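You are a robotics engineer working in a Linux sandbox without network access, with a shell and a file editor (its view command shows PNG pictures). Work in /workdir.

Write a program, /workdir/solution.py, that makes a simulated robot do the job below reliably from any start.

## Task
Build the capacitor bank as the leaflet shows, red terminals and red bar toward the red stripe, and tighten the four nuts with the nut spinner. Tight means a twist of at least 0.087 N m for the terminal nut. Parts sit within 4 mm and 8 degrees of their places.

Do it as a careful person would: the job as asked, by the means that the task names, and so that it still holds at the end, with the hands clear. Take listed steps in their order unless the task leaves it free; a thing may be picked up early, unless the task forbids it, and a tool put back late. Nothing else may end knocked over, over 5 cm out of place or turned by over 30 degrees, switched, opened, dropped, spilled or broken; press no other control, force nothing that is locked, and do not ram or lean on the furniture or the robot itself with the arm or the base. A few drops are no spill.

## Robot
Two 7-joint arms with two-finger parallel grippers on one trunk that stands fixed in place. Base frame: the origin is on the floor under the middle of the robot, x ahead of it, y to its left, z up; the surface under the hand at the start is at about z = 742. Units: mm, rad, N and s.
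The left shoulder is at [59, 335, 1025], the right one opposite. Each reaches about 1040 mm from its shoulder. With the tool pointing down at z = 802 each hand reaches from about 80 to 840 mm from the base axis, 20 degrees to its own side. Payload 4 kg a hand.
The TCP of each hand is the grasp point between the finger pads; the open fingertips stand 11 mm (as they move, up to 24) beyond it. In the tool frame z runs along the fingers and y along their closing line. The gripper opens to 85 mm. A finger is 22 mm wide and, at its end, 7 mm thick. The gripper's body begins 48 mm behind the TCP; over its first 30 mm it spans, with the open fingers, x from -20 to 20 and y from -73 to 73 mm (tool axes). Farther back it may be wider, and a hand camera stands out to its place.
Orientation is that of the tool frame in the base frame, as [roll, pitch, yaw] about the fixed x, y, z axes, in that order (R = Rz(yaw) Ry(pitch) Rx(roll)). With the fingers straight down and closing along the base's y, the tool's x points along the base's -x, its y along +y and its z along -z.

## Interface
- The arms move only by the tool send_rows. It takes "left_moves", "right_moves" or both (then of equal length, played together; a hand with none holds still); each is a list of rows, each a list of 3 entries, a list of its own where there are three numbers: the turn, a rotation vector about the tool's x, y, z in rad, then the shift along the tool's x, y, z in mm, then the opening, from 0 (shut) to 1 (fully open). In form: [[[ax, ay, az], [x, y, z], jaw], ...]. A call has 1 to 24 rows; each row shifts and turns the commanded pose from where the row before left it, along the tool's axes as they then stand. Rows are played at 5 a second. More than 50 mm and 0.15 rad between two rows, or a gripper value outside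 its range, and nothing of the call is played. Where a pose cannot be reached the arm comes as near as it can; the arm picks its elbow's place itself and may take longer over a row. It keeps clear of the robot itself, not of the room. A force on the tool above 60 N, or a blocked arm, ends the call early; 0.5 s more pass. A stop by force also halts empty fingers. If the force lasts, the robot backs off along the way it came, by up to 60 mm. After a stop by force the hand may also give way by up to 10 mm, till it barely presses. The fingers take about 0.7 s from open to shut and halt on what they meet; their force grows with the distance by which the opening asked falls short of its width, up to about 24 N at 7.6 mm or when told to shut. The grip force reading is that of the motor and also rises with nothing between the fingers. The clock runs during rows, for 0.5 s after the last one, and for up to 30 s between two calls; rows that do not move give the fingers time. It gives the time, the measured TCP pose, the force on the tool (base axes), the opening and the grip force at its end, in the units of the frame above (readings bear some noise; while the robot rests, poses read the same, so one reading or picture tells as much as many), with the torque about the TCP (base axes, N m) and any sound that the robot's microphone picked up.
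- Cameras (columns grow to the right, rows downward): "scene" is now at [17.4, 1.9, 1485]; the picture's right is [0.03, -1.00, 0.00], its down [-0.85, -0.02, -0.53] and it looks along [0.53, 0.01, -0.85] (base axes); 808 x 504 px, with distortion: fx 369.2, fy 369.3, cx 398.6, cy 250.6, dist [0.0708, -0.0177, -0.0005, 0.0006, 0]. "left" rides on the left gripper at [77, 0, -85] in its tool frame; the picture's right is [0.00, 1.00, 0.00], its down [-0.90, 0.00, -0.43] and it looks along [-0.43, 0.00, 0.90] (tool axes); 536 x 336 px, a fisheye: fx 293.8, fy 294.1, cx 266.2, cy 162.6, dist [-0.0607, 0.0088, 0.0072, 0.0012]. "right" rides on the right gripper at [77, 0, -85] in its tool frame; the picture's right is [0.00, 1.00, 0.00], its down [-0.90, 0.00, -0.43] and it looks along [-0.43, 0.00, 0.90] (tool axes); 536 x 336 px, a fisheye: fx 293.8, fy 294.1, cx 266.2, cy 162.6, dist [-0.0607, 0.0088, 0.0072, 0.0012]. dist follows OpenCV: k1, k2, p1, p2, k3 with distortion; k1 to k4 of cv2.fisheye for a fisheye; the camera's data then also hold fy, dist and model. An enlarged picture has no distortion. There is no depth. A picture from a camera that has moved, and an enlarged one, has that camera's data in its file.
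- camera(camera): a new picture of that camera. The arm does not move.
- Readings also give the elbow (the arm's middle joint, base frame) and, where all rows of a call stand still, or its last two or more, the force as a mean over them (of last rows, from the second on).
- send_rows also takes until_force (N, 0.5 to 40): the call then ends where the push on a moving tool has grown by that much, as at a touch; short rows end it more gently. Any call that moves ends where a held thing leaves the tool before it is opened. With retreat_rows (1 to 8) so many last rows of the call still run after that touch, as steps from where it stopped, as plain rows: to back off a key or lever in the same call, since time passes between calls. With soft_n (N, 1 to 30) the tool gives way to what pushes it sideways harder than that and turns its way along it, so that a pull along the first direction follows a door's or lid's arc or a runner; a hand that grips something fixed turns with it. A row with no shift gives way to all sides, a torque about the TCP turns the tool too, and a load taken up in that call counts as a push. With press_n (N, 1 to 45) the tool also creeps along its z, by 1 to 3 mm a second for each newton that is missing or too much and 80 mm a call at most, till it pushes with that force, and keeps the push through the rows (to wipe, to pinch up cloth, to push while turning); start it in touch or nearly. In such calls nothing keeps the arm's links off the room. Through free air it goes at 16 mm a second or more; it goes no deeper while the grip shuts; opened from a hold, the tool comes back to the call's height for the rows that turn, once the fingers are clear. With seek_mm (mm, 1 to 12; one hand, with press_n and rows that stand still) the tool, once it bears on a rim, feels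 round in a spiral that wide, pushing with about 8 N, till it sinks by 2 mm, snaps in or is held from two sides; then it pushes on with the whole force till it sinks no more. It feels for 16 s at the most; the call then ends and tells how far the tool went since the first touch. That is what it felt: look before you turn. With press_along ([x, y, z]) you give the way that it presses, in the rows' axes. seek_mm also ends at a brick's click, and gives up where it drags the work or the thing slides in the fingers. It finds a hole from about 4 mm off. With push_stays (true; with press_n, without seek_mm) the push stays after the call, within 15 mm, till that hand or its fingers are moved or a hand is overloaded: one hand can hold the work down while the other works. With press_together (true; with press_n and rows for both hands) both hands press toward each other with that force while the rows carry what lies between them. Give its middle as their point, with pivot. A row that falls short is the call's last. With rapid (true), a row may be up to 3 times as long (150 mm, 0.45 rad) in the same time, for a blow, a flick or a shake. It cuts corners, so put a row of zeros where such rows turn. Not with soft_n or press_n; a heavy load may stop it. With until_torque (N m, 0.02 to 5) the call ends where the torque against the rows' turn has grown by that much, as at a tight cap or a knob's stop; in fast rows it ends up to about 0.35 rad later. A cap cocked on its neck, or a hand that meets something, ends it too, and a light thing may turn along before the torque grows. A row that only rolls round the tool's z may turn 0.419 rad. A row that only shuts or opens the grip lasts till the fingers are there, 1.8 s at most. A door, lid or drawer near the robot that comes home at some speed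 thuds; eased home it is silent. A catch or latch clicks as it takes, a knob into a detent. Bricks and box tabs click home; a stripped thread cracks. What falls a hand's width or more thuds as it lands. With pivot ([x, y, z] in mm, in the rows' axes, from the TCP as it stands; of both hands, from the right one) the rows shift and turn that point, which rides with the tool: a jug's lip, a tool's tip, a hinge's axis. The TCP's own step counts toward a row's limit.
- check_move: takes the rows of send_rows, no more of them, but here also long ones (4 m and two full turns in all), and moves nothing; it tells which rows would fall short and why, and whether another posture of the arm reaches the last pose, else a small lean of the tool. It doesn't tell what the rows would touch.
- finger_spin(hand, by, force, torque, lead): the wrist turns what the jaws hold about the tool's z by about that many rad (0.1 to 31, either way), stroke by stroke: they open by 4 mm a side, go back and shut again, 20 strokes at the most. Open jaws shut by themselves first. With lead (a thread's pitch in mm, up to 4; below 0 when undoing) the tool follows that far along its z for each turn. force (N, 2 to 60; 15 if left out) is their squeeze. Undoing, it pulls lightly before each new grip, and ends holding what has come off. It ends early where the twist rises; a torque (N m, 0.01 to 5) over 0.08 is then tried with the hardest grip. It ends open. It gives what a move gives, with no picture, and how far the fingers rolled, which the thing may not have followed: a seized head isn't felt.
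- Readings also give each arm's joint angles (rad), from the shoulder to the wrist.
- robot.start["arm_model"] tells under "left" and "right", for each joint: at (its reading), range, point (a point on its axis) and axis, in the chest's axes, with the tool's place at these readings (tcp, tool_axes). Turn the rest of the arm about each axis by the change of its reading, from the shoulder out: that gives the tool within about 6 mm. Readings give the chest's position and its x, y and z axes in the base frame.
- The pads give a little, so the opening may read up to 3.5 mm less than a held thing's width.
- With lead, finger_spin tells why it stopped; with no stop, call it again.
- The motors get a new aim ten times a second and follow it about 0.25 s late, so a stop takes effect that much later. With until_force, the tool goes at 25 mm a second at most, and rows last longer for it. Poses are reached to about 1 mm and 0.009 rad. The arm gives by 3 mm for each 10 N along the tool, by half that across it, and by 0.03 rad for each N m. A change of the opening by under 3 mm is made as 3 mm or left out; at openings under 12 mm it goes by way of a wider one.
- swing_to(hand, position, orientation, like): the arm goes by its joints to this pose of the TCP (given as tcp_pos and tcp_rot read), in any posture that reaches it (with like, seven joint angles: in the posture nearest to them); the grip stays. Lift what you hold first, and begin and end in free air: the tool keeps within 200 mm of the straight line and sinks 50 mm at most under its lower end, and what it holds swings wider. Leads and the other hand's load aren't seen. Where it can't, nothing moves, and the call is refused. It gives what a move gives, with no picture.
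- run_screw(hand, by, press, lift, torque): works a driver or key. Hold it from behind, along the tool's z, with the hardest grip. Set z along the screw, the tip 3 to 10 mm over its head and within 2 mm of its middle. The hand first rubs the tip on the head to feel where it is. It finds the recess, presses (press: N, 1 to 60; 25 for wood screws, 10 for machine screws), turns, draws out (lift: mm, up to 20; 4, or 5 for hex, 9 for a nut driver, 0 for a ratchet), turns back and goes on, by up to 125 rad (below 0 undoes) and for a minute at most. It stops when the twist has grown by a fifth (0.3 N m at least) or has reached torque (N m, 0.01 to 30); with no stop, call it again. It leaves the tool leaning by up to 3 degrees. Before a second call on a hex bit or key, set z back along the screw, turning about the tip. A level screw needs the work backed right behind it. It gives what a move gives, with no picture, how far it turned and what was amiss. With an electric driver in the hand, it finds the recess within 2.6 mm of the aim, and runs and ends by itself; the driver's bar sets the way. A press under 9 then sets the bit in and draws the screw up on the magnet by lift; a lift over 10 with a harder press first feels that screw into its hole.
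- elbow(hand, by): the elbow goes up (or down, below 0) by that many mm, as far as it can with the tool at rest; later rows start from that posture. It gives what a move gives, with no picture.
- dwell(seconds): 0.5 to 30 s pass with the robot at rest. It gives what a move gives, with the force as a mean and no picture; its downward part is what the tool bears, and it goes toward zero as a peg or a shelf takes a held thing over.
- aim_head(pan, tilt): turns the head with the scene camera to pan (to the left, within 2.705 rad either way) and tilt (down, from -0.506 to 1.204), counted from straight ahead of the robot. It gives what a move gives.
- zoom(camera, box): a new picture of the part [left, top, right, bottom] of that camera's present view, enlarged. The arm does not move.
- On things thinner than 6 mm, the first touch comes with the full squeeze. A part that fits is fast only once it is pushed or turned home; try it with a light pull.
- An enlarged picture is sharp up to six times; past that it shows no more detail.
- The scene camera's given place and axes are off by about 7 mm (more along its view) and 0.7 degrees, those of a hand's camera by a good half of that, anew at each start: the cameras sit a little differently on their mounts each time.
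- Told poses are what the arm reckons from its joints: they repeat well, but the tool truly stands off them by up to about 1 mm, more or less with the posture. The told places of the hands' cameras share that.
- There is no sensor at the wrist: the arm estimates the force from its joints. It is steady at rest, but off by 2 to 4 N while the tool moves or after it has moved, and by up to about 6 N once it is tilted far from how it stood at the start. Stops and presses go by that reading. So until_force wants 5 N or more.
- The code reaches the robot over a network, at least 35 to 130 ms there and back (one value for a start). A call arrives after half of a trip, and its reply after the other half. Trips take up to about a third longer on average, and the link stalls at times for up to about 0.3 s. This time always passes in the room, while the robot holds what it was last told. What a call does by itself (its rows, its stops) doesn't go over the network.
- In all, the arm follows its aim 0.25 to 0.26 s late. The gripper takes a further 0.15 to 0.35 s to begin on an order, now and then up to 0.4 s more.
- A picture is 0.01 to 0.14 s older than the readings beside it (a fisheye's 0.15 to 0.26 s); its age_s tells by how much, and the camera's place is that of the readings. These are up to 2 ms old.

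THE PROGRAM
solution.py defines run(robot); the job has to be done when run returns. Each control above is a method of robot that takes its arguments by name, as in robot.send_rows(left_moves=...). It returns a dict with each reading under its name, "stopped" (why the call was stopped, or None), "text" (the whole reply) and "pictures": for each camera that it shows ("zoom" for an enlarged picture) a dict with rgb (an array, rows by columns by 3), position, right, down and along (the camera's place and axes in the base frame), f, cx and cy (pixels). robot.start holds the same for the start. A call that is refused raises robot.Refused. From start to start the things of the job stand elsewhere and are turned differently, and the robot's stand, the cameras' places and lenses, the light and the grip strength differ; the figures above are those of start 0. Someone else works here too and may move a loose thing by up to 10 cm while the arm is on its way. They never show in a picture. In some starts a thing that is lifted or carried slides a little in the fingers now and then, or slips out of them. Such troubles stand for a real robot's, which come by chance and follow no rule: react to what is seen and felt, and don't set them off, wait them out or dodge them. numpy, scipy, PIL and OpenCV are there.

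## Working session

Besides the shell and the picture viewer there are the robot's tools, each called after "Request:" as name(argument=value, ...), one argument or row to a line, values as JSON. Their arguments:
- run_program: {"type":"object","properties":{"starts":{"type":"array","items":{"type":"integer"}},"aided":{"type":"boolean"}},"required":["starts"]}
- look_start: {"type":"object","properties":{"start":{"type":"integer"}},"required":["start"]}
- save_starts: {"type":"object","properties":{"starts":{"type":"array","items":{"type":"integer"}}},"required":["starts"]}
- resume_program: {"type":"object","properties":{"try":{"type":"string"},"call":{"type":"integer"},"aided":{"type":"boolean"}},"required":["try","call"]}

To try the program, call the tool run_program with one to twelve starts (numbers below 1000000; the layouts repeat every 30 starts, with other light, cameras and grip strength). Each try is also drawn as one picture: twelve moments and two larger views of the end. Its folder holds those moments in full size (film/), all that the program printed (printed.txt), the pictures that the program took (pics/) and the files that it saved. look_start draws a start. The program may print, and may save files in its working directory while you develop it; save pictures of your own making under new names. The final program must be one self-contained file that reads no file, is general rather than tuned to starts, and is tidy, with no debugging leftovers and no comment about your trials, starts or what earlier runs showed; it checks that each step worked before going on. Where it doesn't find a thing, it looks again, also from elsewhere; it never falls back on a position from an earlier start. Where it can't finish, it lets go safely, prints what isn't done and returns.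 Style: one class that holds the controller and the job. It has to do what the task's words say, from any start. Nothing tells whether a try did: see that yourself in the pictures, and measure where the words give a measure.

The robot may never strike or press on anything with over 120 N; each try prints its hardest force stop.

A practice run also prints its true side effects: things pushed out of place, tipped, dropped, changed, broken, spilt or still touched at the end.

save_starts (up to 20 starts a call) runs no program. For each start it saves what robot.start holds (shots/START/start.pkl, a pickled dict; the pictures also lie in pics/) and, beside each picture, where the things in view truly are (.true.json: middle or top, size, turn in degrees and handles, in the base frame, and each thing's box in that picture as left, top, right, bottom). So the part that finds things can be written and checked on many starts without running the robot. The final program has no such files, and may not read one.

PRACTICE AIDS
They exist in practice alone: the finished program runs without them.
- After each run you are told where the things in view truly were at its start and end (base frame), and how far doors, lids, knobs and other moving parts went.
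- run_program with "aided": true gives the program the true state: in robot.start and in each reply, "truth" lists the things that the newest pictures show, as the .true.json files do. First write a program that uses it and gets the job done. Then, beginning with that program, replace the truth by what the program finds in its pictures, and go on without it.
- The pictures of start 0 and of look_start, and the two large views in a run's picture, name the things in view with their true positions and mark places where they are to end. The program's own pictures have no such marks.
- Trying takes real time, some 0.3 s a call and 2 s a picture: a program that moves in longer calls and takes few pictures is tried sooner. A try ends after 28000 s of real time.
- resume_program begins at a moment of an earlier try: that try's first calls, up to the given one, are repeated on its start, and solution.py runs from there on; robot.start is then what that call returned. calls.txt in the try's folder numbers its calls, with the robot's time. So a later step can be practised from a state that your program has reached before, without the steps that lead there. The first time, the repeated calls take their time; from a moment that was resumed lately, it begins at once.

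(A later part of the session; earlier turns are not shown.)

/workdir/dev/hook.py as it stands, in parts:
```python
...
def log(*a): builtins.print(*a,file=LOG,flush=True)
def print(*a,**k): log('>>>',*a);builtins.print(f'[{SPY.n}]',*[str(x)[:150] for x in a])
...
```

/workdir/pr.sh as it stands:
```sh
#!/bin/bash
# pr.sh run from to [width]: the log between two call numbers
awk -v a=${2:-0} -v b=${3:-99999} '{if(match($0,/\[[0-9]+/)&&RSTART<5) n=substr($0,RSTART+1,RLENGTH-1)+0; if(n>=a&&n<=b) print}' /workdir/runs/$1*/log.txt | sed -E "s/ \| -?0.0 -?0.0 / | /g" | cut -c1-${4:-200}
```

```bash
cd /workdir && awk '/def stroke/,/def tighten_nuts/' dev/main_v3.py; grep -E "stroke" runs/018_start61/printed.txt | cut -c1-170 | head -30
```

```text
    def stroke(self, hand, start, tip, wobble, idle):
        """Sets the socket on the nut, turns it until the stroke ends or the nut is tight, and lifts it off.

        The socket circles as it turns, to find the nut's flats. idle gathers what the twist reads without a load.
        Tells whether the nut is tight.
        """
        idle.append(self.twist(hand))
        self.lower(hand, lifted(start, -11), 5)
        idle.append(self.twist(hand))
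        turn, tight = 0.0, False
        for _ in range(4):
            if tight or turn > STROKE - 0.3 or not self.holds(hand):
                break
            turns = np.linspace(turn, STROKE, 2 + int((STROKE - turn) / 0.25))[1:]
            stopped = self.play(hand, [self.turned(hand, start, tip, each, wobble) for each in turns], press_n=4, until_torque=0.22)
            turn = (yaw_of(start) - yaw_of(self.tool(hand)) + 0.3) % (2 * np.pi) - 0.3
            twists = []
            while stopped and not tight and turn < STROKE + 0.2 and (len(twists) < 4 or np.mean(twists[-4:]) > 0.03):
                turn += 0.06
                self.play(hand, [self.turned(hand, start, tip, turn)] * 2, press_n=15)
                twists.append(self.twist(hand) - np.mean(idle))
                tight = len(twists) > 1 and sum(twists[-6:]) > (TIGHT - 0.02) * len(twists[-6:]) + 0.12
        unwound = self.turned(hand, start, tip, turn - 0.25)
        clear = start[2, 3] + 4 - unwound[2, 3]
        self.play(hand, [lifted(unwound, min(rise, clear)) for rise in (0.5, 1, 4, 8, 12, 18)])
        idle.append(self.twist(hand))
        if not self.holds(hand):
            raise RuntimeError("the spinner has slipped out")
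        if not tight:
            self.follow(hand, [self.turned(hand, start, tip, each) for each in np.linspace(turn - 0.25, 0, 16)[1:]])
        return tight

    def tighten(self, hand, number):
        """Runs a started nut down with the spinner until it is tight, looking again at nut and socket every few strokes."""
        nut, idle = "nut " + number, []
        for _ in range(8):
            tip = place(self.held[hand][1], (SPINNER_TIP, 0, 0))
            self.aim(hand, self.wound(hand, place(self.things[nut], (0, 0, NUT_HEIGHT)), tip), [nut])
            if not self.check_hold(hand):
                raise RuntimeError("the spinner has slipped out")
            tip = place(self.held[hand][1], (SPINNER_TIP, 0, 0))
            start = self.wound(hand, place(self.things[nut], (0, 0, NUT_HEIGHT)), tip)
            self.travel(hand, start)
            self.move(hand, lifted(start, 15))
            for wobble in (0.5, 1.0, 1.5):
                if self.stroke(hand, start, tip, wobble, idle):
                    self.tight.append(number)
                    return
        raise RuntimeError("a nut would not get tight")

    def tighten_nuts(self):
[660 t1078 r1842] stroke w0.5 L(0.8 1.4 4.6) T(-1.4 -1.3 3.8) idle 0.05 elbow [85.0, 74.0, 1357.9] 
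[664 t1095 r1898] stroke w1.0 L(1.0 0.8 4.6) T(0.3 -0.4 3.7) idle 0.02 elbow [87.1, 67.0, 1353.1] 
[668 t1112 r1946] stroke w1.5 L(0.6 -0.8 4.3) T(1.2 0.3 3.7) idle 0.02 elbow [89.8, 60.9, 1347.1] 
[683 t1144 r2037] stroke w0.5 L(0.6 0.9 -0.5) T(-1.2 -0.1 -9.7) idle 0.02 elbow [89.1, 75.9, 1359.9] 
[687 t1161 r2093] stroke w1.0 L(-0.5 0.0 -1.4) T(0.5 0.5 -9.6) idle 0.01 elbow [88.2, 71.1, 1356.1] 
[691 t1179 r2146] stroke w1.5 L(0.8 0.6 -5.4) T(0.1 -0.1 -6.0) idle 0.00 elbow [90.0, 68.0, 1353.0] 
[706 t1210 r2229] stroke w0.5 L(0.1 0.9 -2.6) T(-1.1 -0.3 -10.0) idle -0.00 elbow [89.9, 73.9, 1358.1] 
[710 t1227 r2284] stroke w1.0 L(-0.8 -0.8 -3.3) T(-0.0 0.8 -9.5) idle -0.00 elbow [90.0, 69.0, 1354.1] 
[714 t1245 r2343] stroke w1.5 L(0.2 -0.9 -3.9) T(0.4 1.2 -9.8) idle -0.01 elbow [90.0, 69.9, 1353.9] 
[729 t1276 r2433] stroke w0.5 L(0.2 0.1 -4.5) T(-0.4 0.5 -9.8) idle -0.01 elbow [91.1, 59.1, 1345.9] 
[737 t1292 r2487] stroke w1.0 L(-0.5 0.0 -5.0) T(0.9 0.3 -7.4)@3.66! 0.15 0.06 0.29 0.21 0.19 idle -0.01 elbow [124.0, 239.9, 1431.0] 
[752 t1331 r2593] stroke w0.5 L(-0.5 0.4 0.0) T(-0.7 -0.0 -9.9) idle 0.08 elbow [96.1, 57.0, 1343.9] 
[756 t1348 r2651] stroke w1.0 L(0.6 -0.2 -0.2) T(-0.8 -0.0 -9.6) idle 0.04 elbow [99.1, 53.2, 1338.9] 
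[760 t1366 r2708] stroke w1.5 L(-1.3 0.5 -1.0) T(0.8 -0.2 -9.7) idle 0.04 elbow [100.3, 70.0, 1353.0] 
[775 t1396 r2794] stroke w0.5 L(0.7 0.5 -1.7) T(-1.6 -0.4 -9.6) idle 0.03 elbow [95.7, 47.9, 1335.1] 
[779 t1414 r2851] stroke w1.0 L(-0.2 -0.9 -2.2) T(-0.8 0.0 -9.4) idle 0.02 elbow [97.2, 70.2, 1354.0] 
[783 t1431 r2902] stroke w1.5 L(-0.1 0.6 -2.9) T(-0.3 -0.2 -9.4) idle 0.02 elbow [97.9, 72.1, 1355.1] 
[798 t1461 r2973] stroke w0.5 L(0.3 1.2 -2.8) T(-0.9 -0.7 -3.4) idle 0.02 elbow [98.0, 43.9, 1331.0] 
[804 t1478 r3037] stroke w1.0 L(-0.2 0.5 -3.8) T(-1.5 -0.4 -8.8)@4.46! 0.15 0.25 0.23 idle 0.02 elbow [159.9, 216.9, 1418.0] 
[823 t1523 r3151] stroke w0.5 L(-0.7 0.4 1.0) T(-0.6 -0.0 -8.9) idle 0.07 elbow [75.1, 40.0, 1328.7] 
[827 t1540 r3209] stroke w1.0 L(0.3 -0.3 -0.0) T(-0.9 -0.3 -9.1) idle 0.01 elbow [77.9, 65.0, 1352.2] 
[831 t1558 r3262] stroke w1.5 L(0.5 0.9 -3.6) T(0.3 -2.2 -4.1) idle 0.03 elbow [75.0, 29.9, 1320.0] 
[846 t1590 r3338] stroke w0.5 L(-0.7 0.4 -0.3) T(0.6 -0.7 -1.0) idle 0.01 elbow [75.2, 64.9, 1350.9] 
[850 t1613 r3405] stroke w1.0 L(0.0 0.2 -0.8) T(-1.2 0.2 -8.3) idle -0.01 elbow [75.1, 32.0, 1322.2] 
[851 t1615 r3408] stroke w1.5 L(-0.6 -0.7 -1.9) idle -0.01 elbow [76.1, 31.0, 1320.9] 
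[1021 t1939 r3976] stroke w0.5 L(0.7 -0.3 -2.2) T(-0.6 2.0 -2.9) idle 0.09 elbow [108.0, 77.0, 1358.1] 
[1025 t1957 r4033] stroke w1.0 L(0.5 1.3 -2.5) T(-0.7 -0.2 -3.0) idle 0.08 elbow [109.0, 74.2, 1354.9] 
[1026 t1958 r4037] stroke w1.5 L(-0.5 -0.0 -3.1) idle 0.07 elbow [110.1, 73.1, 1354.0] 
```

```bash
cd /workdir && ls runs/021_start152 | grep -v "^[fc][0-9]" | head -40; ls runs/021_start152/film runs/021_start152/pics | sed -n '1,16p;$p'; sed -n 876,905p runs/021_start152/calls.txt | tr '\n' ';'
```

```text
calls.txt
film
film.png
log.txt
pics
printed.txt
solution.py
state1006.pkl
state1010.pkl
state102.pkl
state140.pkl
state176.pkl
state210.pkl
state266.pkl
state312.pkl
state355.pkl
state397.pkl
state442.pkl
state451.pkl
state460.pkl
state604.pkl
state65.pkl
state702.pkl
state789.pkl
state898.pkl
state934.pkl
runs/021_start152/film:
00_0s.png
01_72s.png
02_112s.png
03_185s.png
04_284s.png
05_440s.png
06_607s.png
07_840s.png
08_1039s.png
09_1290s.png
10_1513s.png
11_1789s.png

runs/021_start152/pics:
000_left.json
996_zoom.png
876 1570.6 s send_rows;877 1572.7 s send_rows;878 1578.1 s send_rows;879 1582.3 s send_rows;880 1584.1 s send_rows;881 1590.5 s send_rows;882 1593.8 s send_rows;883 1595.9 s send_rows;884 1601.3 s send_rows;885 1605.5 s send_rows;886 1607.4 s send_rows;887 1613.3 s send_rows;888 1615.8 s send_rows;889 1616.7 s send_rows;890 1617.7 s send_rows;891 1618.7 s send_rows;892 1619.7 s send_rows;893 1620.6 s send_rows;894 1621.7 s send_rows;895 1622.7 s send_rows;896 1623.6 s send_rows;897 1626.0 s send_rows;898 1627.0 s dwell;899 1629.6 s send_rows;900 1635.5 s swing_to;901 1636.5 s dwell;902 1636.6 s zoom;903 1637.7 s dwell;904 1637.8 s zoom;905 1639.0 s send_rows;
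```

View /workdir/runs/021_start152/film.png

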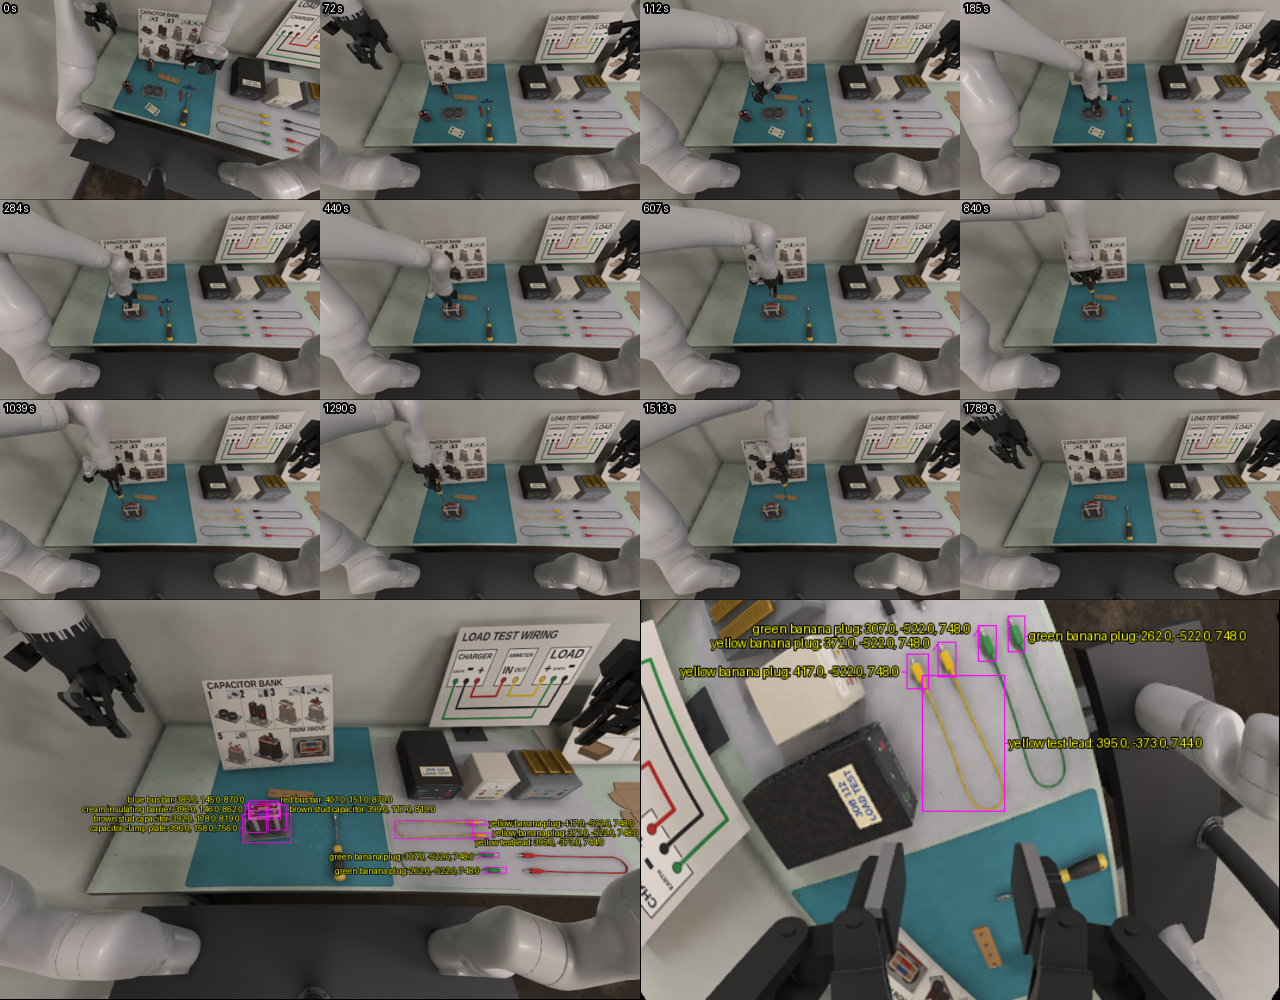

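```bash
cd /workdir && cat > dev/s4.py <<'EOF'
import sys,re,glob
for st in sys.argv[2:]:
    f=glob.glob(f'/workdir/runs/{sys.argv[1]}_start{st}/log.txt')[0];print('==',st);on=False;cur='';
    for l in open(f):
        m=re.match(r'\[(\d+) .*stroke nut (\d) w(\S+) (.*) idle (\S+) z (\S+) (\w+) ?(\w*)',l)
        if m:
            on=True;body=m[4];z=re.findall(r'[LT]\((\S+) (\S+) (\S+)\)',body)
            if '!' in body and (m[8] or len(re.findall('!',body))>1 or max(abs(float(x)) for t in z for x in t[:2])>2.4): print(f'\n [{m[1]}] n{m[2]}',re.sub(r'0\.(\d\d)',r'\1',body),'i',m[5],'z',m[6],m[7][0],m[8],end='\n   ')
            else: print(f'{float(z[0][2]):.0f}/{float(z[-1][2]):.0f}',end=' ')
        m=re.match(r'\s+\[(\d+)\] fit (nut|plate) q=(\S+) \((\S+) (\S+) (\S+) .*T:\w+\((.*)\)',l)
        if m and on and m[1]!=cur:
            t=re.split('[,|]',m[7])
            if m[2]=='nut' and (float(m[3])<.77 or abs(float(t[2])-2.4-float(m[6]))>1.8): print(f'<{m[1]} q{m[3]} z{m[6]} T{t[2]},tilt{t[4]}>',end=' ');cur=m[1]
            if m[2]=='plate': print(f'<plate {m[7]}>',end=' ');cur=m[1]
        if '>>>' in l and on:
            print('\n',l[4:70].strip())
            if 'not seen' in l: break
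EOF
python3 dev/s4.py 021 151 153 155 156
```

```text
== 151
2/-8 1/-8 <574 q1.00 z841.1 T841,tilt0> -0/-8 <595 q1.00 z841.0 T840,tilt0> -1/-2 <615 q1.00 z840.4 T840,tilt0> 
 [644] n1 L(-0.9 -0.0 -1.4) T(1.0 0.8 -8.4)@2.03! 11 06 05 15 11 13 13 05 04 06 07 04 00 T(-4.6 -0.2 -7.8) i -0.07 z 839.9 F 
   <648 q1.00 z839.9 T839,tilt0> -2/-3 <667 q1.00 z839.0 T838,tilt0> -3/-8 <687 q0.97 z838.4 T837,tilt0> 
 [709] n1 L(1.0 0.2 -3.6) T(2.5 -0.2 -5.7)@2.39! 21 16 17 20 22 18 22 22 i -0.08 z 837.7 F TIGHT
   1/-8 -8/-8 <749 q0.90 z834.1 T842,tilt0> 1/-2 <768 q0.97 z841.1 T841,tilt0> 
 [796] n2 L(-0.3 0.4 -8.1) T(0.0 0.1 -7.9)@1.08! 09 00 -03 -05 -13 T(0.1 0.1 -8.2)@1.96! 10 19 21 22 17 17 17 17 i -0.09 z 834.1 F TIGHT
   
 [823] n3 L(-0.4 0.8 -7.7) T(-0.2 0.9 -7.7)@38! 20 19 20 20 24 21 22 21 i -0.08 z 834.1 F TIGHT
   2/-8 1/0 <860 q0.90 z841.1 T841,tilt0> 0/-8 <879 q0.93 z841.1 T840,tilt0> -0/-8 <899 q0.87 z840.9 T840,tilt0> -1/-8 <930 q0.90 z840.3 T840,tilt0> -1/-8 <951 q0.90 z840.4 T839,tilt0> -2/-8 <972 q0.93 z839.6 T838,tilt0> -2/-8 <993 q0.90 z839.2 T838,tilt0> 
 [1027] n4 L(0.3 0.4 -3.1) T(0.8 -1.4 -6.2)@3.01! 21 25 18 16 20 13 22 23 T(1.8 0.4 -7.2)@4.59! 42 50 49 47 53 49 51 54 T(-9.7 5.1 -7.4) i -0.06 z 838.2 F 
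   
 Trouble: the nut 4 would not get tight
<plate 385,93,756|-131,0> <1105 q0.90 z838.2 T837,tilt0> 
 [1127] n4 L(-1.1 -0.0 -6.6) T(-2.0 -1.4 -6.8)@15! 12 24 37 38 35 26 29 40 i -0.05 z 834.6 F TIGHT
   <plate 383,95,756|-134,0> <1168 q0.90 z837.7 T837,tilt0> <plate 383,95,756|-134,0> <1187 q0.93 z837.7 T837,tilt0> <plate 383,95,756|-134,0> <1208 q0.93 z837.7 T837,tilt0> <plate 383,95,756|-134,0> <1217 q0.67 z834.1 T842,tilt0> <1219 q1.00 z834.1 T841,tilt0> <1223 q0.67 z834.1 T842,tilt0> <1227 q0.70 z834.1 T842,tilt0> <1231 q0.78 z834.1 T842,tilt0> <plate 383,95,756|-134,0> <1247 q0.73 z834.1 T842,tilt0> <1249 q0.83 z834.1 T841,tilt0> <1253 q0.80 z834.1 T842,tilt0> 
 The bank is built and its four nuts are tight.
== 153
1/-3 1/-8 <547 q1.00 z841.1 T841,tilt0> -0/-9 <575 q1.00 z840.7 T840,tilt0> -1/-9 -2/-9 -2/-9 -3/-9 <616 q1.00 z838.3 T838,tilt0> 
 [638] n1 L(-0.1 0.1 -3.5) T(-0.7 -1.9 -8.5)@4.15! 12 18 17 30 24 25 30 29 i 0.03 z 837.7 F TIGHT
   1/-9 0/-8 <678 q1.00 z841.1 T841,tilt0> -8/-8 <699 q1.00 z834.1 T840,tilt0> -1/-8 <728 q1.00 z840.6 T839,tilt0> -2/-8 <749 q1.00 z839.8 T839,tilt0> -2/-8 <770 q1.00 z839.0 T838,tilt0> -2/-8 <791 q1.00 z838.9 T837,tilt0> 
 [829] n2 L(-0.2 1.8 -2.9) T(0.0 -0.4 -6.1)@3.57! 14 10 11 15 24 16 15 04 -01 14 17 -05 05 15 08 05 11 20 37 34 T(-0.3 2.5 -7.0) i 0.09 z 838.3 F 
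   <833 q1.00 z838.3 T837,tilt0> 
 [867] n2 L(0.6 -0.1 -3.3) T(1.0 -0.3 -3.5)@29! 26 02 -04 -00 -06 T(-0.5 0.8 -3.4)@65! -01 01 02 -00 04 T(-1.2 2.2 -6.9)@2.24! 30 48 29 36 24 26 36 39 i 0.09 z 838.0 F TIGHT
   2/1 2/-8 <899 q1.00 z841.1 T841,tilt0> 1/-8 <926 q1.00 z841.1 T841,tilt0> 
 [968] n3 L(-1.4 0.8 -7.6) T(-0.2 -0.9 -7.7)@4.35! -01 08 10 08 19 12 05 00 14 09 -01 07 13 -03 -13 T(0.1 -0.2 -7.9)@5.24! -02 06 22 26 13 08 01 -06 -18 i 0.12 z 834.1 F 
   <972 q1.00 z834.1 T841,tilt0> -0/-8 <1001 q1.00 z841.1 T840,tilt0> -0/-2 <1022 q1.00 z840.7 T839,tilt0> -1/-7 <1043 q1.00 z840.3 T838,tilt0> -2/-7 <1064 q0.93 z839.0 T838,tilt0> 
 [1098] n3 L(0.1 -0.9 -2.7) T(-1.0 -0.8 -6.5)@4.76! -04 22 36 34 33 32 27 29 T(0.5 -0.0 -7.6)@5.11! 08 11 27 38 40 27 26 23 i 0.12 z 838.5 F 
   
 Trouble: the nut 3 would not get tight
<plate 509,222,756|-51,0> <plate 509,222,756|-51,0> <1184 q1.00 z838.5 T837,tilt0> 
 [1207] n3 L(-0.9 1.0 -4.4) T(0.0 0.1 -8.0)@1.87! -07 03 09 21 23 19 19 19 27 i 0.10 z 836.6 T TIGHT
   <1212 q0.33 z841.1 T855,tilt11> <1216 q0.27 z841.1 T855,tilt11> <1220 q0.43 z841.1 T855,tilt11> <1224 q0.43 z841.1 T855,tilt11> <1228 q0.27 z841.1 T855,tilt11> 
 Trouble: the nut 4 is not seen on its stud
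== 155

 [551] n1 L(-0.9 1.0 -1.5) T(-0.2 -0.9 -2.2)@2.76! 11 08 09 12 03 01 -04 T(-0.7 3.9 -2.5) i -0.08 z 839.7 F 
   -2/-3 -2/-11 -3/-4 -4/-11 -5/-5 -6/-11 
 [622] n1 L(0.8 -0.1 -6.1) T(0.8 2.2 -6.5)@63! 19 14 22 33 32 32 31 31 i -0.03 z 835.0 F TIGHT
   -0/-11 -1/-2 
 [670] n2 L(0.2 0.0 -1.9) T(0.2 1.5 -2.7)@66! -01 03 05 07 05 T(0.3 -1.5 -10.4)@4.07! 17 09 07 03 07 11 06 -02 T(0.1 3.2 -9.9) i -0.04 z 838.3 T 
   -3/-4 -3/-10 -4/-10 -4/-8 
 [734] n2 L(0.1 1.1 -9.9) T(-0.7 0.4 -10.0)@1.18! 17 16 16 19 27 29 31 25 i -0.04 z 836.5 T TIGHT
   <739 q0.50 z840.9 T855,tilt16> <743 q0.30 z840.9 T855,tilt16> <747 q0.50 z840.9 T855,tilt16> <751 q0.93 z840.9 T855,tilt16> 
 [801] n3 L(-0.9 0.9 8.0) T(2.4 3.7 7.9)@89! 19 23 26 26 37 35 47 38 T(0.3 -1.1 6.9)@1.10! 46 56 45 47 39 42 30 33 T(0.6 0.1 6.8)@1.31! 18 41 39 43 32 22 27 31 T(0.3 -0.4 6.6)@1.48! 32 25 30 28 37 44 39 47 i -0.12 z 840.9 F 
   
 [840] n3 L(-1.5 -1.9 6.6) T(-1.1 1.3 6.7)@27! 24 24 21 20 17 25 30 25 T(1.7 1.9 6.4)@68! 28 29 31 26 20 24 21 24 T(-0.6 1.3 6.0)@1.12! 32 29 34 34 36 29 25 25 T(-0.3 0.9 5.7)@1.47! 45 42 39 33 30 42 32 41 i -0.12 z 840.9 F 
   <844 q0.93 z840.9 T852,tilt16> 
 [894] n3 L(-0.3 -1.9 6.8) T(-0.3 -1.2 7.1)@12! 16 20 15 19 28 23 16 15 T(0.6 1.7 7.0)@48! 11 19 13 14 21 19 35 31 T(-0.1 2.6 6.4)@1.03! 50 53 53 51 49 52 50 50 T(0.1 2.1 6.0)@1.76! 45 56 53 33 47 52 40 36 i -0.11 z 840.9 F 
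   <898 q0.23 z840.9 T849,tilt16> <902 q0.37 z840.9 T854,tilt16> <906 q0.30 z840.9 T855,tilt20> <910 q0.33 z840.9 T865,tilt15> <914 q0.40 z840.9 T865,tilt15> 
 Trouble: the nut 3 is not seen on its stud
== 156
1/-9 
 [549] n1 L(-1.5 1.0 -9.0) T(-1.6 0.8 -9.3)@48! 04 09 07 -01 -09 T(0.2 -0.3 -9.5)@1.31! -06 -02 -02 03 -01 T(-0.5 -1.3 -9.6) i -0.05 z 840.4 T 
   -1/-2 -1/-2 -8/-9 <589 q1.00 z834.2 T840,tilt0> -1/-8 <609 q1.00 z840.9 T839,tilt0> -2/-8 <630 q1.00 z839.9 T838,tilt0> -2/-8 <651 q1.00 z839.4 T838,tilt0> 
 [678] n1 L(0.0 -0.4 -2.6) T(-0.2 -0.5 -2.8)@40! 05 15 20 14 12 16 22 16 24 T(-2.0 3.0 -2.8) i -0.06 z 838.8 F 
   <682 q1.00 z838.8 T837,tilt0> -3/-3 <713 q1.00 z838.1 T837,tilt0> 
 [766] n1 L(-0.1 0.7 -2.9) T(0.6 0.4 -5.9)@76! 01 01 -04 -02 -07 T(-0.2 -1.3 -7.6)@1.20! 12 12 05 09 11 02 02 18 19 19 17 20 17 27 T(-1.2 0.5 -6.8)@2.38! 52 55 52 54 35 26 27 25 T(0.9 0.7 -7.5)@3.37! 30 45 44 40 38 32 38 43 i -0.07 z 838.5 F 
   
 Trouble: the nut 1 would not get tight
<plate 399,38,756|-179,0> <842 q1.00 z838.5 T837,tilt0> 
 [864] n1 L(-0.2 1.5 -5.7) T(3.2 -1.5 -8.6)@3.25! 25 20 20 13 13 13 22 24 i 0.01 z 835.2 T TIGHT
   -1/-7 -1/-2 
 [926] n2 L(-0.4 1.2 -1.7) T(0.3 1.2 -1.8)@22! 20 17 18 12 09 04 -01 -06 T(1.5 2.9 -2.3)@3.57! 12 05 -03 02 06 T(-3.0 4.9 -2.8) i -0.04 z 839.8 F 
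   -2/-3 -3/-10 -4/-4 -5/-10 -5/-10 
 [1004] n2 L(0.8 -0.3 -5.4) T(-0.5 1.7 -7.7)@1.57! 27 16 16 18 19 24 23 19 i -0.05 z 835.7 T TIGHT
   -0/-1 -10/-10 -10/-10 -2/-10 -2/-9 -9/-10 -3/-4 -4/-10 
 [1135] n3 L(-0.3 0.2 -9.3) T(0.7 -0.6 -9.2)@2.75! 14 21 24 21 23 22 24 19 i -0.04 z 836.5 T TIGHT
   2/1 
 [1172] n4 L(-0.5 0.3 0.5) T(0.8 -0.3 -7.9)@3.32! 12 18 15 19 20 20 19 17 T(-2.6 0.8 -8.0) i -0.06 z 841.2 F 
   <1176 q0.90 z841.2 T841,tilt0> -0/-8 <1197 q0.90 z841.2 T840,tilt0> -1/-4 <1218 q0.90 z840.5 T839,tilt0> -8/-8 <1239 q0.87 z834.2 T839,tilt0> -2/-3 <1260 q0.90 z839.0 T838,tilt0> 
 [1298] n4 L(0.7 0.1 -2.9) T(0.3 1.5 -2.8)@1.02! 03 07 -02 -06 -06 T(1.3 1.4 -7.6)@3.55! 13 06 05 11 03 07 06 11 19 22 25 21 11 17 31 T(-0.5 0.5 -7.8) i -0.00 z 838.6 F 
   <1302 q0.20 z838.6 T837,tilt0> <1306 q0.40 z838.6 T837,tilt0> <1310 q0.27 z838.6 T837,tilt0> <1314 q0.43 z838.6 T837,tilt0> <1318 q0.43 z838.6 T837,tilt0> 
 Trouble: the nut 4 is not seen on its stud
```

```bash
cd /workdir && grep -h -A0 "run_screw" runs/0*/printed.txt | cut -c1-420 | head -14; echo; grep -h "heard" runs/021*/log.txt | sed -E 's/.*=> //' | cut -c1-150 | sort | uniq -c | sort -rn | head -20; for s in 151 152 153 155 156 159 161; do echo $s $(grep calibrate runs/021_start$s/log.txt | awk '{print $5, substr($NF,1,6)}'); grep "fit spinner" runs/021_start$s/log.txt | sed -n '4p;12p;20p' | cut -c1-150;grep "check_hold left.*\[" runs/021_start$s/log.txt | sed -E 's/.*\[ *//' | tr -s ' ' | awk 'NR%4==1' | tr '\n' ' '; echo; done
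```

```text
   [384] run_screw {'hand': 'left', 'by': 70, 'press': 10, 'lift': 9, 'torque': 0.15} => ['turned: 0.524', 'stopped: the twist has grown']
--
   [402] run_screw {'hand': 'left', 'by': 70, 'press': 10, 'lift': 9, 'torque': 0.12} => ['turned: 2.251', 'stopped: the bit has left its recess']

      1 ['heard: thud'] start_nut/fetch/relocate/put_down/travel/release/grip
      1 ['heard: thud', 'stopped in row 8 (right hand): the held thing left the tool'] start_nut/aim/sees/travel
      1 ['heard: thud', 'stopped in row 6 (left hand): the held thing left the tool'] install/aim/sees/travel
151 right 741.50 left 741.08
   [531] fit spinner q=0.88 (414.2 -67.6 1029.8 | 4.1 85.2 -96.1) d=(0.4 0.2 1.7 | -0.0 -4.7 0.4) T:spinner(414,-69,1010|-98,88)
   [718] fit spinner q=0.96 (438.8 -16.5 1010.5 | -168.9 89.4 -144.0) d=(0.1 0.8 -0.4 | -0.0 -0.0 1.0) T:spinner(441,-17,988|31,88)
   [934] fit spinner q=0.93 (459.3 43.0 1010.5 | 101.2 89.2 133.3) d=(0.2 0.2 0.0 | -0.0 -0.0 0.2) T:spinner(462,44,988|59,88)
-3.01 -3.71 192.85] -1.8 -1.26 193.09] 2.31 -0.68 192.86] 3. -0.29 192.76] 4.19 -0.05 192.75] -1.43 -4.25 194.28] 
152 right 741.05 left 741.36
   [483] fit spinner q=0.84 (413.1 -65.8 1030.1 | 8.7 89.6 -91.6) d=(-0.7 -0.4 0.1 | -0.0 -0.0 0.6) T:spinner(413,-68,1010|-92,88)
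   [710] fit spinner q=0.91 (454.9 137.1 1010.1 | 92.3 89.3 134.3) d=(0.1 0.7 0.3 | 0.0 0.2 0.7) T:spinner(456,139,990|66,88)
   [933] fit spinner q=0.85 (319.1 -71.0 754.4 | 0.0 2.2 1.5) d=(4.4 2.0 0.2 | -0.1 0.0 1.6) T:spinner(339,-70,757|2,0)
0.68 -1.47 194.73] 1.86 1.92 194.06] 3.4 0.3 194.51] 4.36 1.02 193.37] 
153 right 741.27 left 741.05
   [504] fit spinner q=0.98 (412.0 -68.4 1029.5 | -7.1 84.6 -107.2) d=(0.2 0.3 1.0 | 0.0 -5.4 0.1) T:spinner(412,-70,1010|-109,88)
   [732] fit spinner q=0.93 (562.5 119.8 1009.7 | 115.2 89.3 160.0) d=(0.1 0.0 -0.0 | -0.0 -0.0 -0.0) T:spinner(565,121,987|76,88)
   [976] fit spinner q=0.93 (573.1 144.8 1009.5 | 108.4 88.6 155.8) d=(0.1 0.2 0.1 | -0.0 -0.2 0.3) T:spinner(576,146,987|91,88)
0.21 -3.66 192.91] 3.71 -0.15 192.98] 5.16 -0.23 192.68] 4.65 -1.52 192.11] 6.24 0.03 191.95] 7.32 0.4 191.62] 
155 right 741.63 left 740.92
   [505] fit spinner q=0.94 (543.8 -358.6 798.5 | 0.4 2.5 9.1) d=(0.0 -0.4 0.9 | -0.0 -0.0 0.1) T:spinner(564,-355,799|9,0)
   [848] fit spinner q=0.97 (408.7 -184.5 1010.9 | 128.9 88.4 140.4) d=(-1.1 0.4 -0.5 | -0.0 0.4 0.4) T:spinner(412,-183,990|59,89)
0.11 -4.93 197.63] 3.51 -1.74 196.27] 
156 right 742.17 left 741.24
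   [490] fit spinner q=0.96 (412.0 -67.8 1029.9 | -0.8 84.6 -100.9) d=(0.2 0.5 2.5 | 0.0 -5.5 0.1) T:spinner(413,-70,1010|-92,88)
   [717] fit spinner q=0.96 (463.6 -13.3 1010.8 | 149.0 89.3 176.2) d=(-0.5 -0.4 -0.1 | 0.0 0.1 -0.5) T:spinner(467,-13,988|47,88)
   [873] fit spinner q=0.96 (394.5 -34.9 1010.0 | -166.4 88.5 -146.5) d=(-0.2 0.6 -0.3 | -0.0 0.1 0.6) T:spinner(397,-34,990|-3,89)
-0.56 -4.55 192.78] 4.85 -0.33 190.83] 8.89 -0.1 187.97] -0.4 -1. 193.63] 3.72 -0.35 192.14] 10.2 -0.87 190.31] 5.21 0.38 189.5 ] 
159 right 741.25 left 741.63
   [561] fit spinner q=0.93 (412.3 43.1 1030.6 | 4.8 89.7 -95.5) d=(0.0 0.5 0.8 | 0.0 -0.3 0.1) T:spinner(412,42,1011|-105,89)
   [835] fit spinner q=0.95 (394.4 -152.9 1009.7 | 71.4 88.2 89.1) d=(0.1 0.3 -0.1 | 0.0 0.1 0.4) T:spinner(398,-152,988|56,88)
   [1080] fit spinner q=0.95 (404.8 -319.8 754.6 | 0.0 2.2 -4.9) d=(1.5 1.5 0.1 | 0.0 0.0 -0.5) T:spinner(425,-321,756|-5,0)
1.49 -2.76 192.25] 3.16 0.14 192.15] 6.21 0.66 191.55] 12.85 0.53 187.54] 
161 right 741.79 left 741.70
   [491] fit spinner q=0.83 (413.1 -65.3 1030.3 | 177.4 74.8 77.5) d=(0.0 0.5 -1.4 | -0.1 4.2 0.5) T:spinner(412,-68,1010|-102,88)
   [614] fit spinner q=0.92 (499.6 -47.1 1009.7 | 170.1 89.2 -163.4) d=(0.2 0.1 0.1 | -0.0 -0.2 0.1) T:spinner(503,-48,987|35,88)
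   [869] fit spinner q=0.98 (489.6 -117.1 1010.1 | 92.6 86.8 113.7) d=(0.4 0.9 0.7 | 0.0 0.2 1.0) T:spinner(492,-116,989|80,88)
0.54 -3.87 193.04] 2.5 -0.94 192.83] 8.63 -0.24 187.04] 15.59 -0.27 186.3 ] 
```

```bash
cd /workdir && ./pr.sh 021_start154 0 112 250 | cut -c1-250 | grep -v "approach\|grip\|check_hold" | head -50
```

```text
[6 t32 r50] survey plate -> None leaflet(670,32|-89) holder(492,-16|-92) spinner(412,-260|-4) barrier(456,-160|-92) red bar(588,-66|124) blue bar(268,-126|-88) capacitor 1(330,102|-76) capacitor 2(358,-96|124) 
        truth plate(446,252,756|-111,0) capacitor(325,103,790|-77,0) capacitor(352,-97,790|126,0) barrier(446,-158,753|90,0) red bar(578,-66,755|123,0) blue bar(260,-126,755|91,0) nut(485,47,760|-91,0) nut(485,5,760|-91,0) nut(484,-37,760|-91,0) nut(
   [10] candidates plate at [454. 252.]: 0.77(443,249,742|-108) 0.60(455,283,742|-112) plate(446,252,756|-111,0)
   [10] fit plate q=0.90 (445.6 251.0 743.0 | -110.4) d=(-2.7 1.9 1.0 | -2.4) T:plate(446,252,756|-111,0)
[31 t75 r117] calibrate right plate -> True (0.1 2.8 1.5 | 0.7 -0.1 0.2) 741.3280671386365
[31 t75 r117] sight right plate [454. 252. 742.] -> True
   [37] candidates plate at [447. 251.]: 0.97(441,248,742|-112) 0.70(425,216,742|-112) 0.70(451,282,742|-108) plate(446,252,756|-111,0)
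   [37] fit plate q=0.90 (441.8 251.4 749.1 | -110.7) d=(1.4 -4.6 7.7 | 0.1) T:plate(446,252,756|-111,0)
[58 t126 r193] calibrate left plate -> True (3.7 -4.5 5.3 | 0.0 0.1 0.2) 741.5580411205472
[58 t126 r193] sight left plate [446.54 251.12 741.33] -> True
[62 t142 r222] survey -> None plate(446,251|-110) leaflet(670,32|-89) holder(494,-16|-92) spinner(412,-260|-4) barrier(456,-160|-92) red bar(588,-66|124) blue bar(268,-126|-88) capacitor 1(330,102|-76) capacitor 2(358,-96|119) 
        truth plate(446,252,756|-111,0) capacitor(325,103,790|-77,0) capacitor(352,-97,790|126,0) barrier(446,-158,753|90,0) red bar(578,-66,755|123,0) blue bar(260,-126,755|91,0) nut(485,47,760|-91,0) nut(485,5,760|-91,0) nut(484,-37,760|-91,0) nut(
[64 t149 r240] survey -> None plate(446,251|-110) leaflet(664,32|-89) holder(484,-16|-92) spinner(402,-260|-4) barrier(446,-158|-92) red bar(578,-64|-56) blue bar(258,-126|-88) capacitor 1(320,102|-92) capacitor 2(348,-96|124) 
        truth plate(446,252,756|-111,0) capacitor(325,103,790|-77,0) capacitor(352,-97,790|126,0) barrier(446,-158,753|90,0) red bar(578,-66,755|123,0) blue bar(260,-126,755|91,0) nut(485,47,760|-91,0) nut(485,5,760|-91,0) nut(484,-37,760|-91,0) nut(
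=== MARK prepare () True call 65 t 155.3 r 246
   [69] candidates capacitor at [320. 102.]: 0.81(325,103,741|-76) capacitor(325,103,790|-77,0) capacitor(352,-97,790|126,0)
   [69] fit capacitor q=0.97 (324.9 102.9 742.0 | -77.4) d=(-1.1 4.9 0.0 | 14.6) T:capacitor(325,103,790|-77,0)
[69 t161 r256] sight left capacitor 1 [320. 102. 742.] -> True
[69 t161 r257] plan capacitor 1 -> [0.58, <left (0.0 0.0 74.8 | 180.0 0.0 0.0) -> (457.2 281.0 821.4 | 180.0 0.0 -110.8)>]
   [74] fit capacitor q=0.97 (324.5 102.1 742.0 | -77.0) d=(0.7 -0.6 0.0 | 0.4) T:capacitor(325,103,790|-77,0)
   [81] fit capacitor q=0.89 (324.0 101.7 801.4 | 0.1 0.1 -76.1) d=(-0.3 0.0 -1.1 | 0.0 0.1 0.9) T:capacitor(324,102,850|-77,0)
[81 t182 r289] pick capacitor 1 <left (0.0 0.0 74.8 | 180.0 0.0 0.0) -> (457.2 281.0 821.4 | 180.0 0.0 -110.8)> -> None
   [85] fit plate q=0.84 (446.0 252.0 741.6 | -110.7) d=(0.1 -0.2 0.0 | 0.1) T:plate(446,252,756|-111,0)
[85 t191 r307] sees left (457.2 281.0 821.4 | 180.0 0.0 -110.8) [plate] -> True
   [90] fit capacitor q=0.93 (457.4 281.7 790.2 | 0.2 0.0 -110.1) d=(-0.6 -0.1 1.3 | -0.0 0.2 0.2) T:capacitor(457,282,838|-112,0)
[92 t201 r328] insert left (457.0 281.0 746.6 | -110.7) -> None
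   [96] fit capacitor q=0.95 (456.6 280.6 746.6 | -111.5) d=(0.5 -0.2 0.0 | -0.9) T:capacitor(457,281,795|-113,0)
[96 t205 r338] confirm left capacitor 1 (457.0 281.0 746.6 | -110.7) -> True
=== MARK install ('capacitor 1',) True call 97 t 206.9 r 339
   [101] candidates capacitor at [348. -96.]: 0.86(351,-97,741|119) capacitor(457,281,795|-113,0) capacitor(352,-97,790|126,0)
   [101] fit capacitor q=0.95 (351.1 -97.1 742.0 | 125.7) d=(-2.6 -1.9 0.0 | 1.7) T:capacitor(352,-97,790|126,0)
[101 t215 r354] sight left capacitor 2 [348. -96. 742.] -> True
[101 t215 r354] plan capacitor 2 -> [0.57, <left (-0.0 -0.0 74.8 | 180.0 0.0 180.0) -> (435.1 223.0 821.4 | 180.0 0.0 69.3)>]
   [106] fit capacitor q=0.95 (351.9 -97.4 742.0 | 125.5) d=(-0.7 -0.5 0.0 | -0.2) T:capacitor(352,-97,790|126,0)
   [112] send_rows {} => ['stopped in row 4 (left hand): the held thing left the tool'] install/fetch/pick/move
```

```bash
cd /workdir && ./pr.sh 021_start154 112 215 200 | grep -v "approach\|grip\|check_hold\|truth" | head -50
```

```text
   [112] send_rows {} => ['stopped in row 4 (left hand): the held thing left the tool'] install/fetch/pick/move
>>> Trouble: the capacitor 2 has slipped out of the left hand
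[116 t248 r401] clear_hands -> None
   [120] candidates plate at [446. 252.]: 0.97(447,250,741|-112) 0.69(457,284,741|-108) 0.69(431,214,741|-108) plate(446,252,756|-111,0)
   [120] fit plate q=0.90 (445.8 252.0 741.6 | -110.7) d=(0.0 -0.2 0.0 | -0.1) T:plate(446,252,756|-111,0)
[120 t252 r410] sight left plate [446.   252.   741.56] -> True
   [124] candidates capacitor at [352. -98.]: 0.77(352,-98,741|136) capacitor(457,281,795|-113,0) capacitor(351,-99,790|125,0)
   [124] fit capacitor q=0.94 (351.5 -98.3 741.6 | 125.4) d=(-0.6 0.5 0.0 | -0.2) T:capacitor(351,-99,790|125,0)
[124 t259 r421] sight left capacitor 2 [351.56 -97.54 741.56] -> True
[124 t259 r421] plan capacitor 2 -> [0.57, <left (-0.0 -0.0 74.8 | 180.0 0.0 180.0) -> (434.8 223.1 821.4 | 180.0 0.0 69.3)>]
   [129] fit capacitor q=0.95 (351.3 -98.3 741.6 | 124.5) d=(0.1 0.2 0.0 | -0.9) T:capacitor(351,-99,790|125,0)
   [136] fit capacitor q=0.82 (351.5 -98.5 801.1 | 0.1 -0.2 124.0) d=(-0.3 0.2 -1.0 | 0.1 -0.3 -0.7) T:capacitor(352,-99,850|125,0)
[136 t278 r452] pick capacitor 2 <left (-0.0 -0.0 74.8 | 180.0 0.0 180.0) -> (434.8 223.1 821.4 | 180.0 0.0 69.3)> -> None
   [140] fit plate q=0.94 (446.2 252.2 741.6 | -110.7) d=(-0.3 0.3 0.0 | 0.0) T:plate(446,252,756|-111,0)
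[140 t289 r474] sees left (434.8 223.1 821.4 | 180.0 0.0 69.3) [plate] -> True
   [145] fit capacitor q=0.90 (435.1 222.3 790.1 | 0.2 -0.2 -110.2) d=(0.8 0.2 1.1 | 0.0 -0.4 0.5) T:capacitor(435,222,838|-109,0)
[147 t298 r491] insert left (435.3 223.2 746.6 | -110.7) -> None
   [151] fit capacitor q=0.95 (435.4 223.8 746.6 | -110.7) d=(-0.6 -0.1 0.0 | -0.0) T:capacitor(435,223,795|-110,0)
[151 t302 r499] confirm left capacitor 2 (435.3 223.2 746.6 | -110.7) -> True
=== MARK install ('capacitor 2',) True call 152 t 304.0 r 501
   [156] candidates barrier at [ 446. -158.]: 1.02(447,-157,741|-92) 0.71(425,-185,741|-176) 0.70(423,-131,741|-4) barrier(446,-158,753|90,0)
   [156] fit barrier q=1.00 (446.1 -157.8 742.0 | -90.4) d=(-0.2 0.1 0.0 | 1.6) T:barrier(446,-158,753|90,0)
[156 t312 r512] sight left barrier [ 446. -158.  742.] -> True
[156 t312 r513] plan barrier -> [0.58, <left (0.0 0.0 29.3 | 180.0 0.0 0.0) -> (446.1 252.3 855.8 | -180.0 0.0 -110.6)>]
   [161] fit barrier q=0.00 (446.1 -157.8 742.0 | -90.4) d=(-0.0 -0.0 0.0 | -0.0) T:barrier(383,-149,753|74,0)
>>> Trouble: the barrier is not where it was
[164 t338 r545] clear_hands -> None
   [168] candidates plate at [446. 252.]: 0.91(445,249,741|-112) 0.69(433,215,741|-108) 0.67(457,283,741|-112) plate(446,252,756|-111,0)
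   [168] fit plate q=0.86 (446.3 251.8 741.6 | -110.8) d=(0.3 0.2 0.0 | -0.1) T:plate(446,252,756|-111,0)
[168 t342 r552] sight left plate [446.22 252.17 741.56] -> True
   [172] candidates barrier at [ 446. -158.]: 1.01(383,-146,741|72) 0.71(355,-168,741|-12) 0.69(395,-180,741|-28) barrier(383,-149,753|74,0)
   [172] fit barrier q=0.05 (434.8 -152.7 742.0 | -84.6) d=(-5.0 -11.3 0.0 | 5.7) T:barrier(383,-149,753|74,0)
   [172] fit barrier q=1.00 (382.6 -148.5 741.6 | 73.8) d=(-1.8 0.0 0.0 | 1.8) T:barrier(383,-149,753|74,0)
[172 t349 r563] sight left barrier [ 446.13 -157.83  742.  ] -> True
[172 t349 r563] plan barrier -> [0.58, <left (-0.0 -0.0 29.3 | 180.0 0.0 180.0) -> (446.1 252.0 855.8 | -180.0 0.0 -110.7)>]
   [177] fit barrier q=0.98 (383.0 -148.6 741.6 | 73.8) d=(0.1 -0.4 0.0 | 0.0) T:barrier(383,-149,753|74,0)
   [187] fit barrier q=0.97 (382.7 -148.6 776.7 | 0.0 -0.2 74.0) d=(-0.4 0.2 0.0 | -0.0) T:barrier(383,-148,787|74,0)
[187 t373 r596] pick barrier <left (-0.0 -0.0 29.3 | 180.0 0.0 180.0) -> (446.1 252.0 855.8 | -180.0 0.0 -110.7)> -> None
   [191] fit capacitor q=0.93 (456.3 280.6 746.6 | -112.7) d=(0.1 -0.6 0.0 | -1.1) T:capacitor(457,281,795|-113,0)
   [193] fit capacitor q=0.89 (434.9 223.5 746.6 | -109.4) d=(0.1 -0.4 0.0 | 1.4) T:capacitor(435,223,795|-110,0)
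[193 t384 r621] sees left (446.1 252.0 855.8 | -180.0 0.0 -110.7) [capacitor 1, capacitor 2] -> True
   [198] fit barrier q=0.92 (445.7 252.6 860.8 | 0.2 -0.2 69.7) d=(0.3 0.0 0.7 | -0.0 0.1 0.0) T:barrier(446,253,872|70,0)
[200 t393 r641] insert left (445.6 252.1 826.6 | 69.5) -> None
   [204] fit barrier q=0.96 (445.6 251.0 826.6 | 69.2) d=(-1.0 -0.4 0.0 | -0.3) T:barrier(446,251,838|69,0)
[204 t397 r648] confirm left barrier (445.6 252.1 826.6 | 69.5) -> True
=== MARK install ('barrier',) True call 205 t 398.6 r 650
   [209] candidates red bar at [578. -64.]: 1.00(577,-65,741|-56) red bar(578,-66,755|123,0)
   [209] fit red bar q=0.76 (577.5 -65.6 742.0 | -57.4) d=(1.0 -1.4 0.0 | -1.4) T:red bar(578,-66,755|123,0)
   [209] fit red bar q=0.99 (577.5 -65.6 742.0 | 122.6) d=(-1.0 1.4 0.0 | -1.4) T:red bar(578,-66,755|123,0)
[209 t404 r659] sight left red bar [578. -64. 742.] -> True
```

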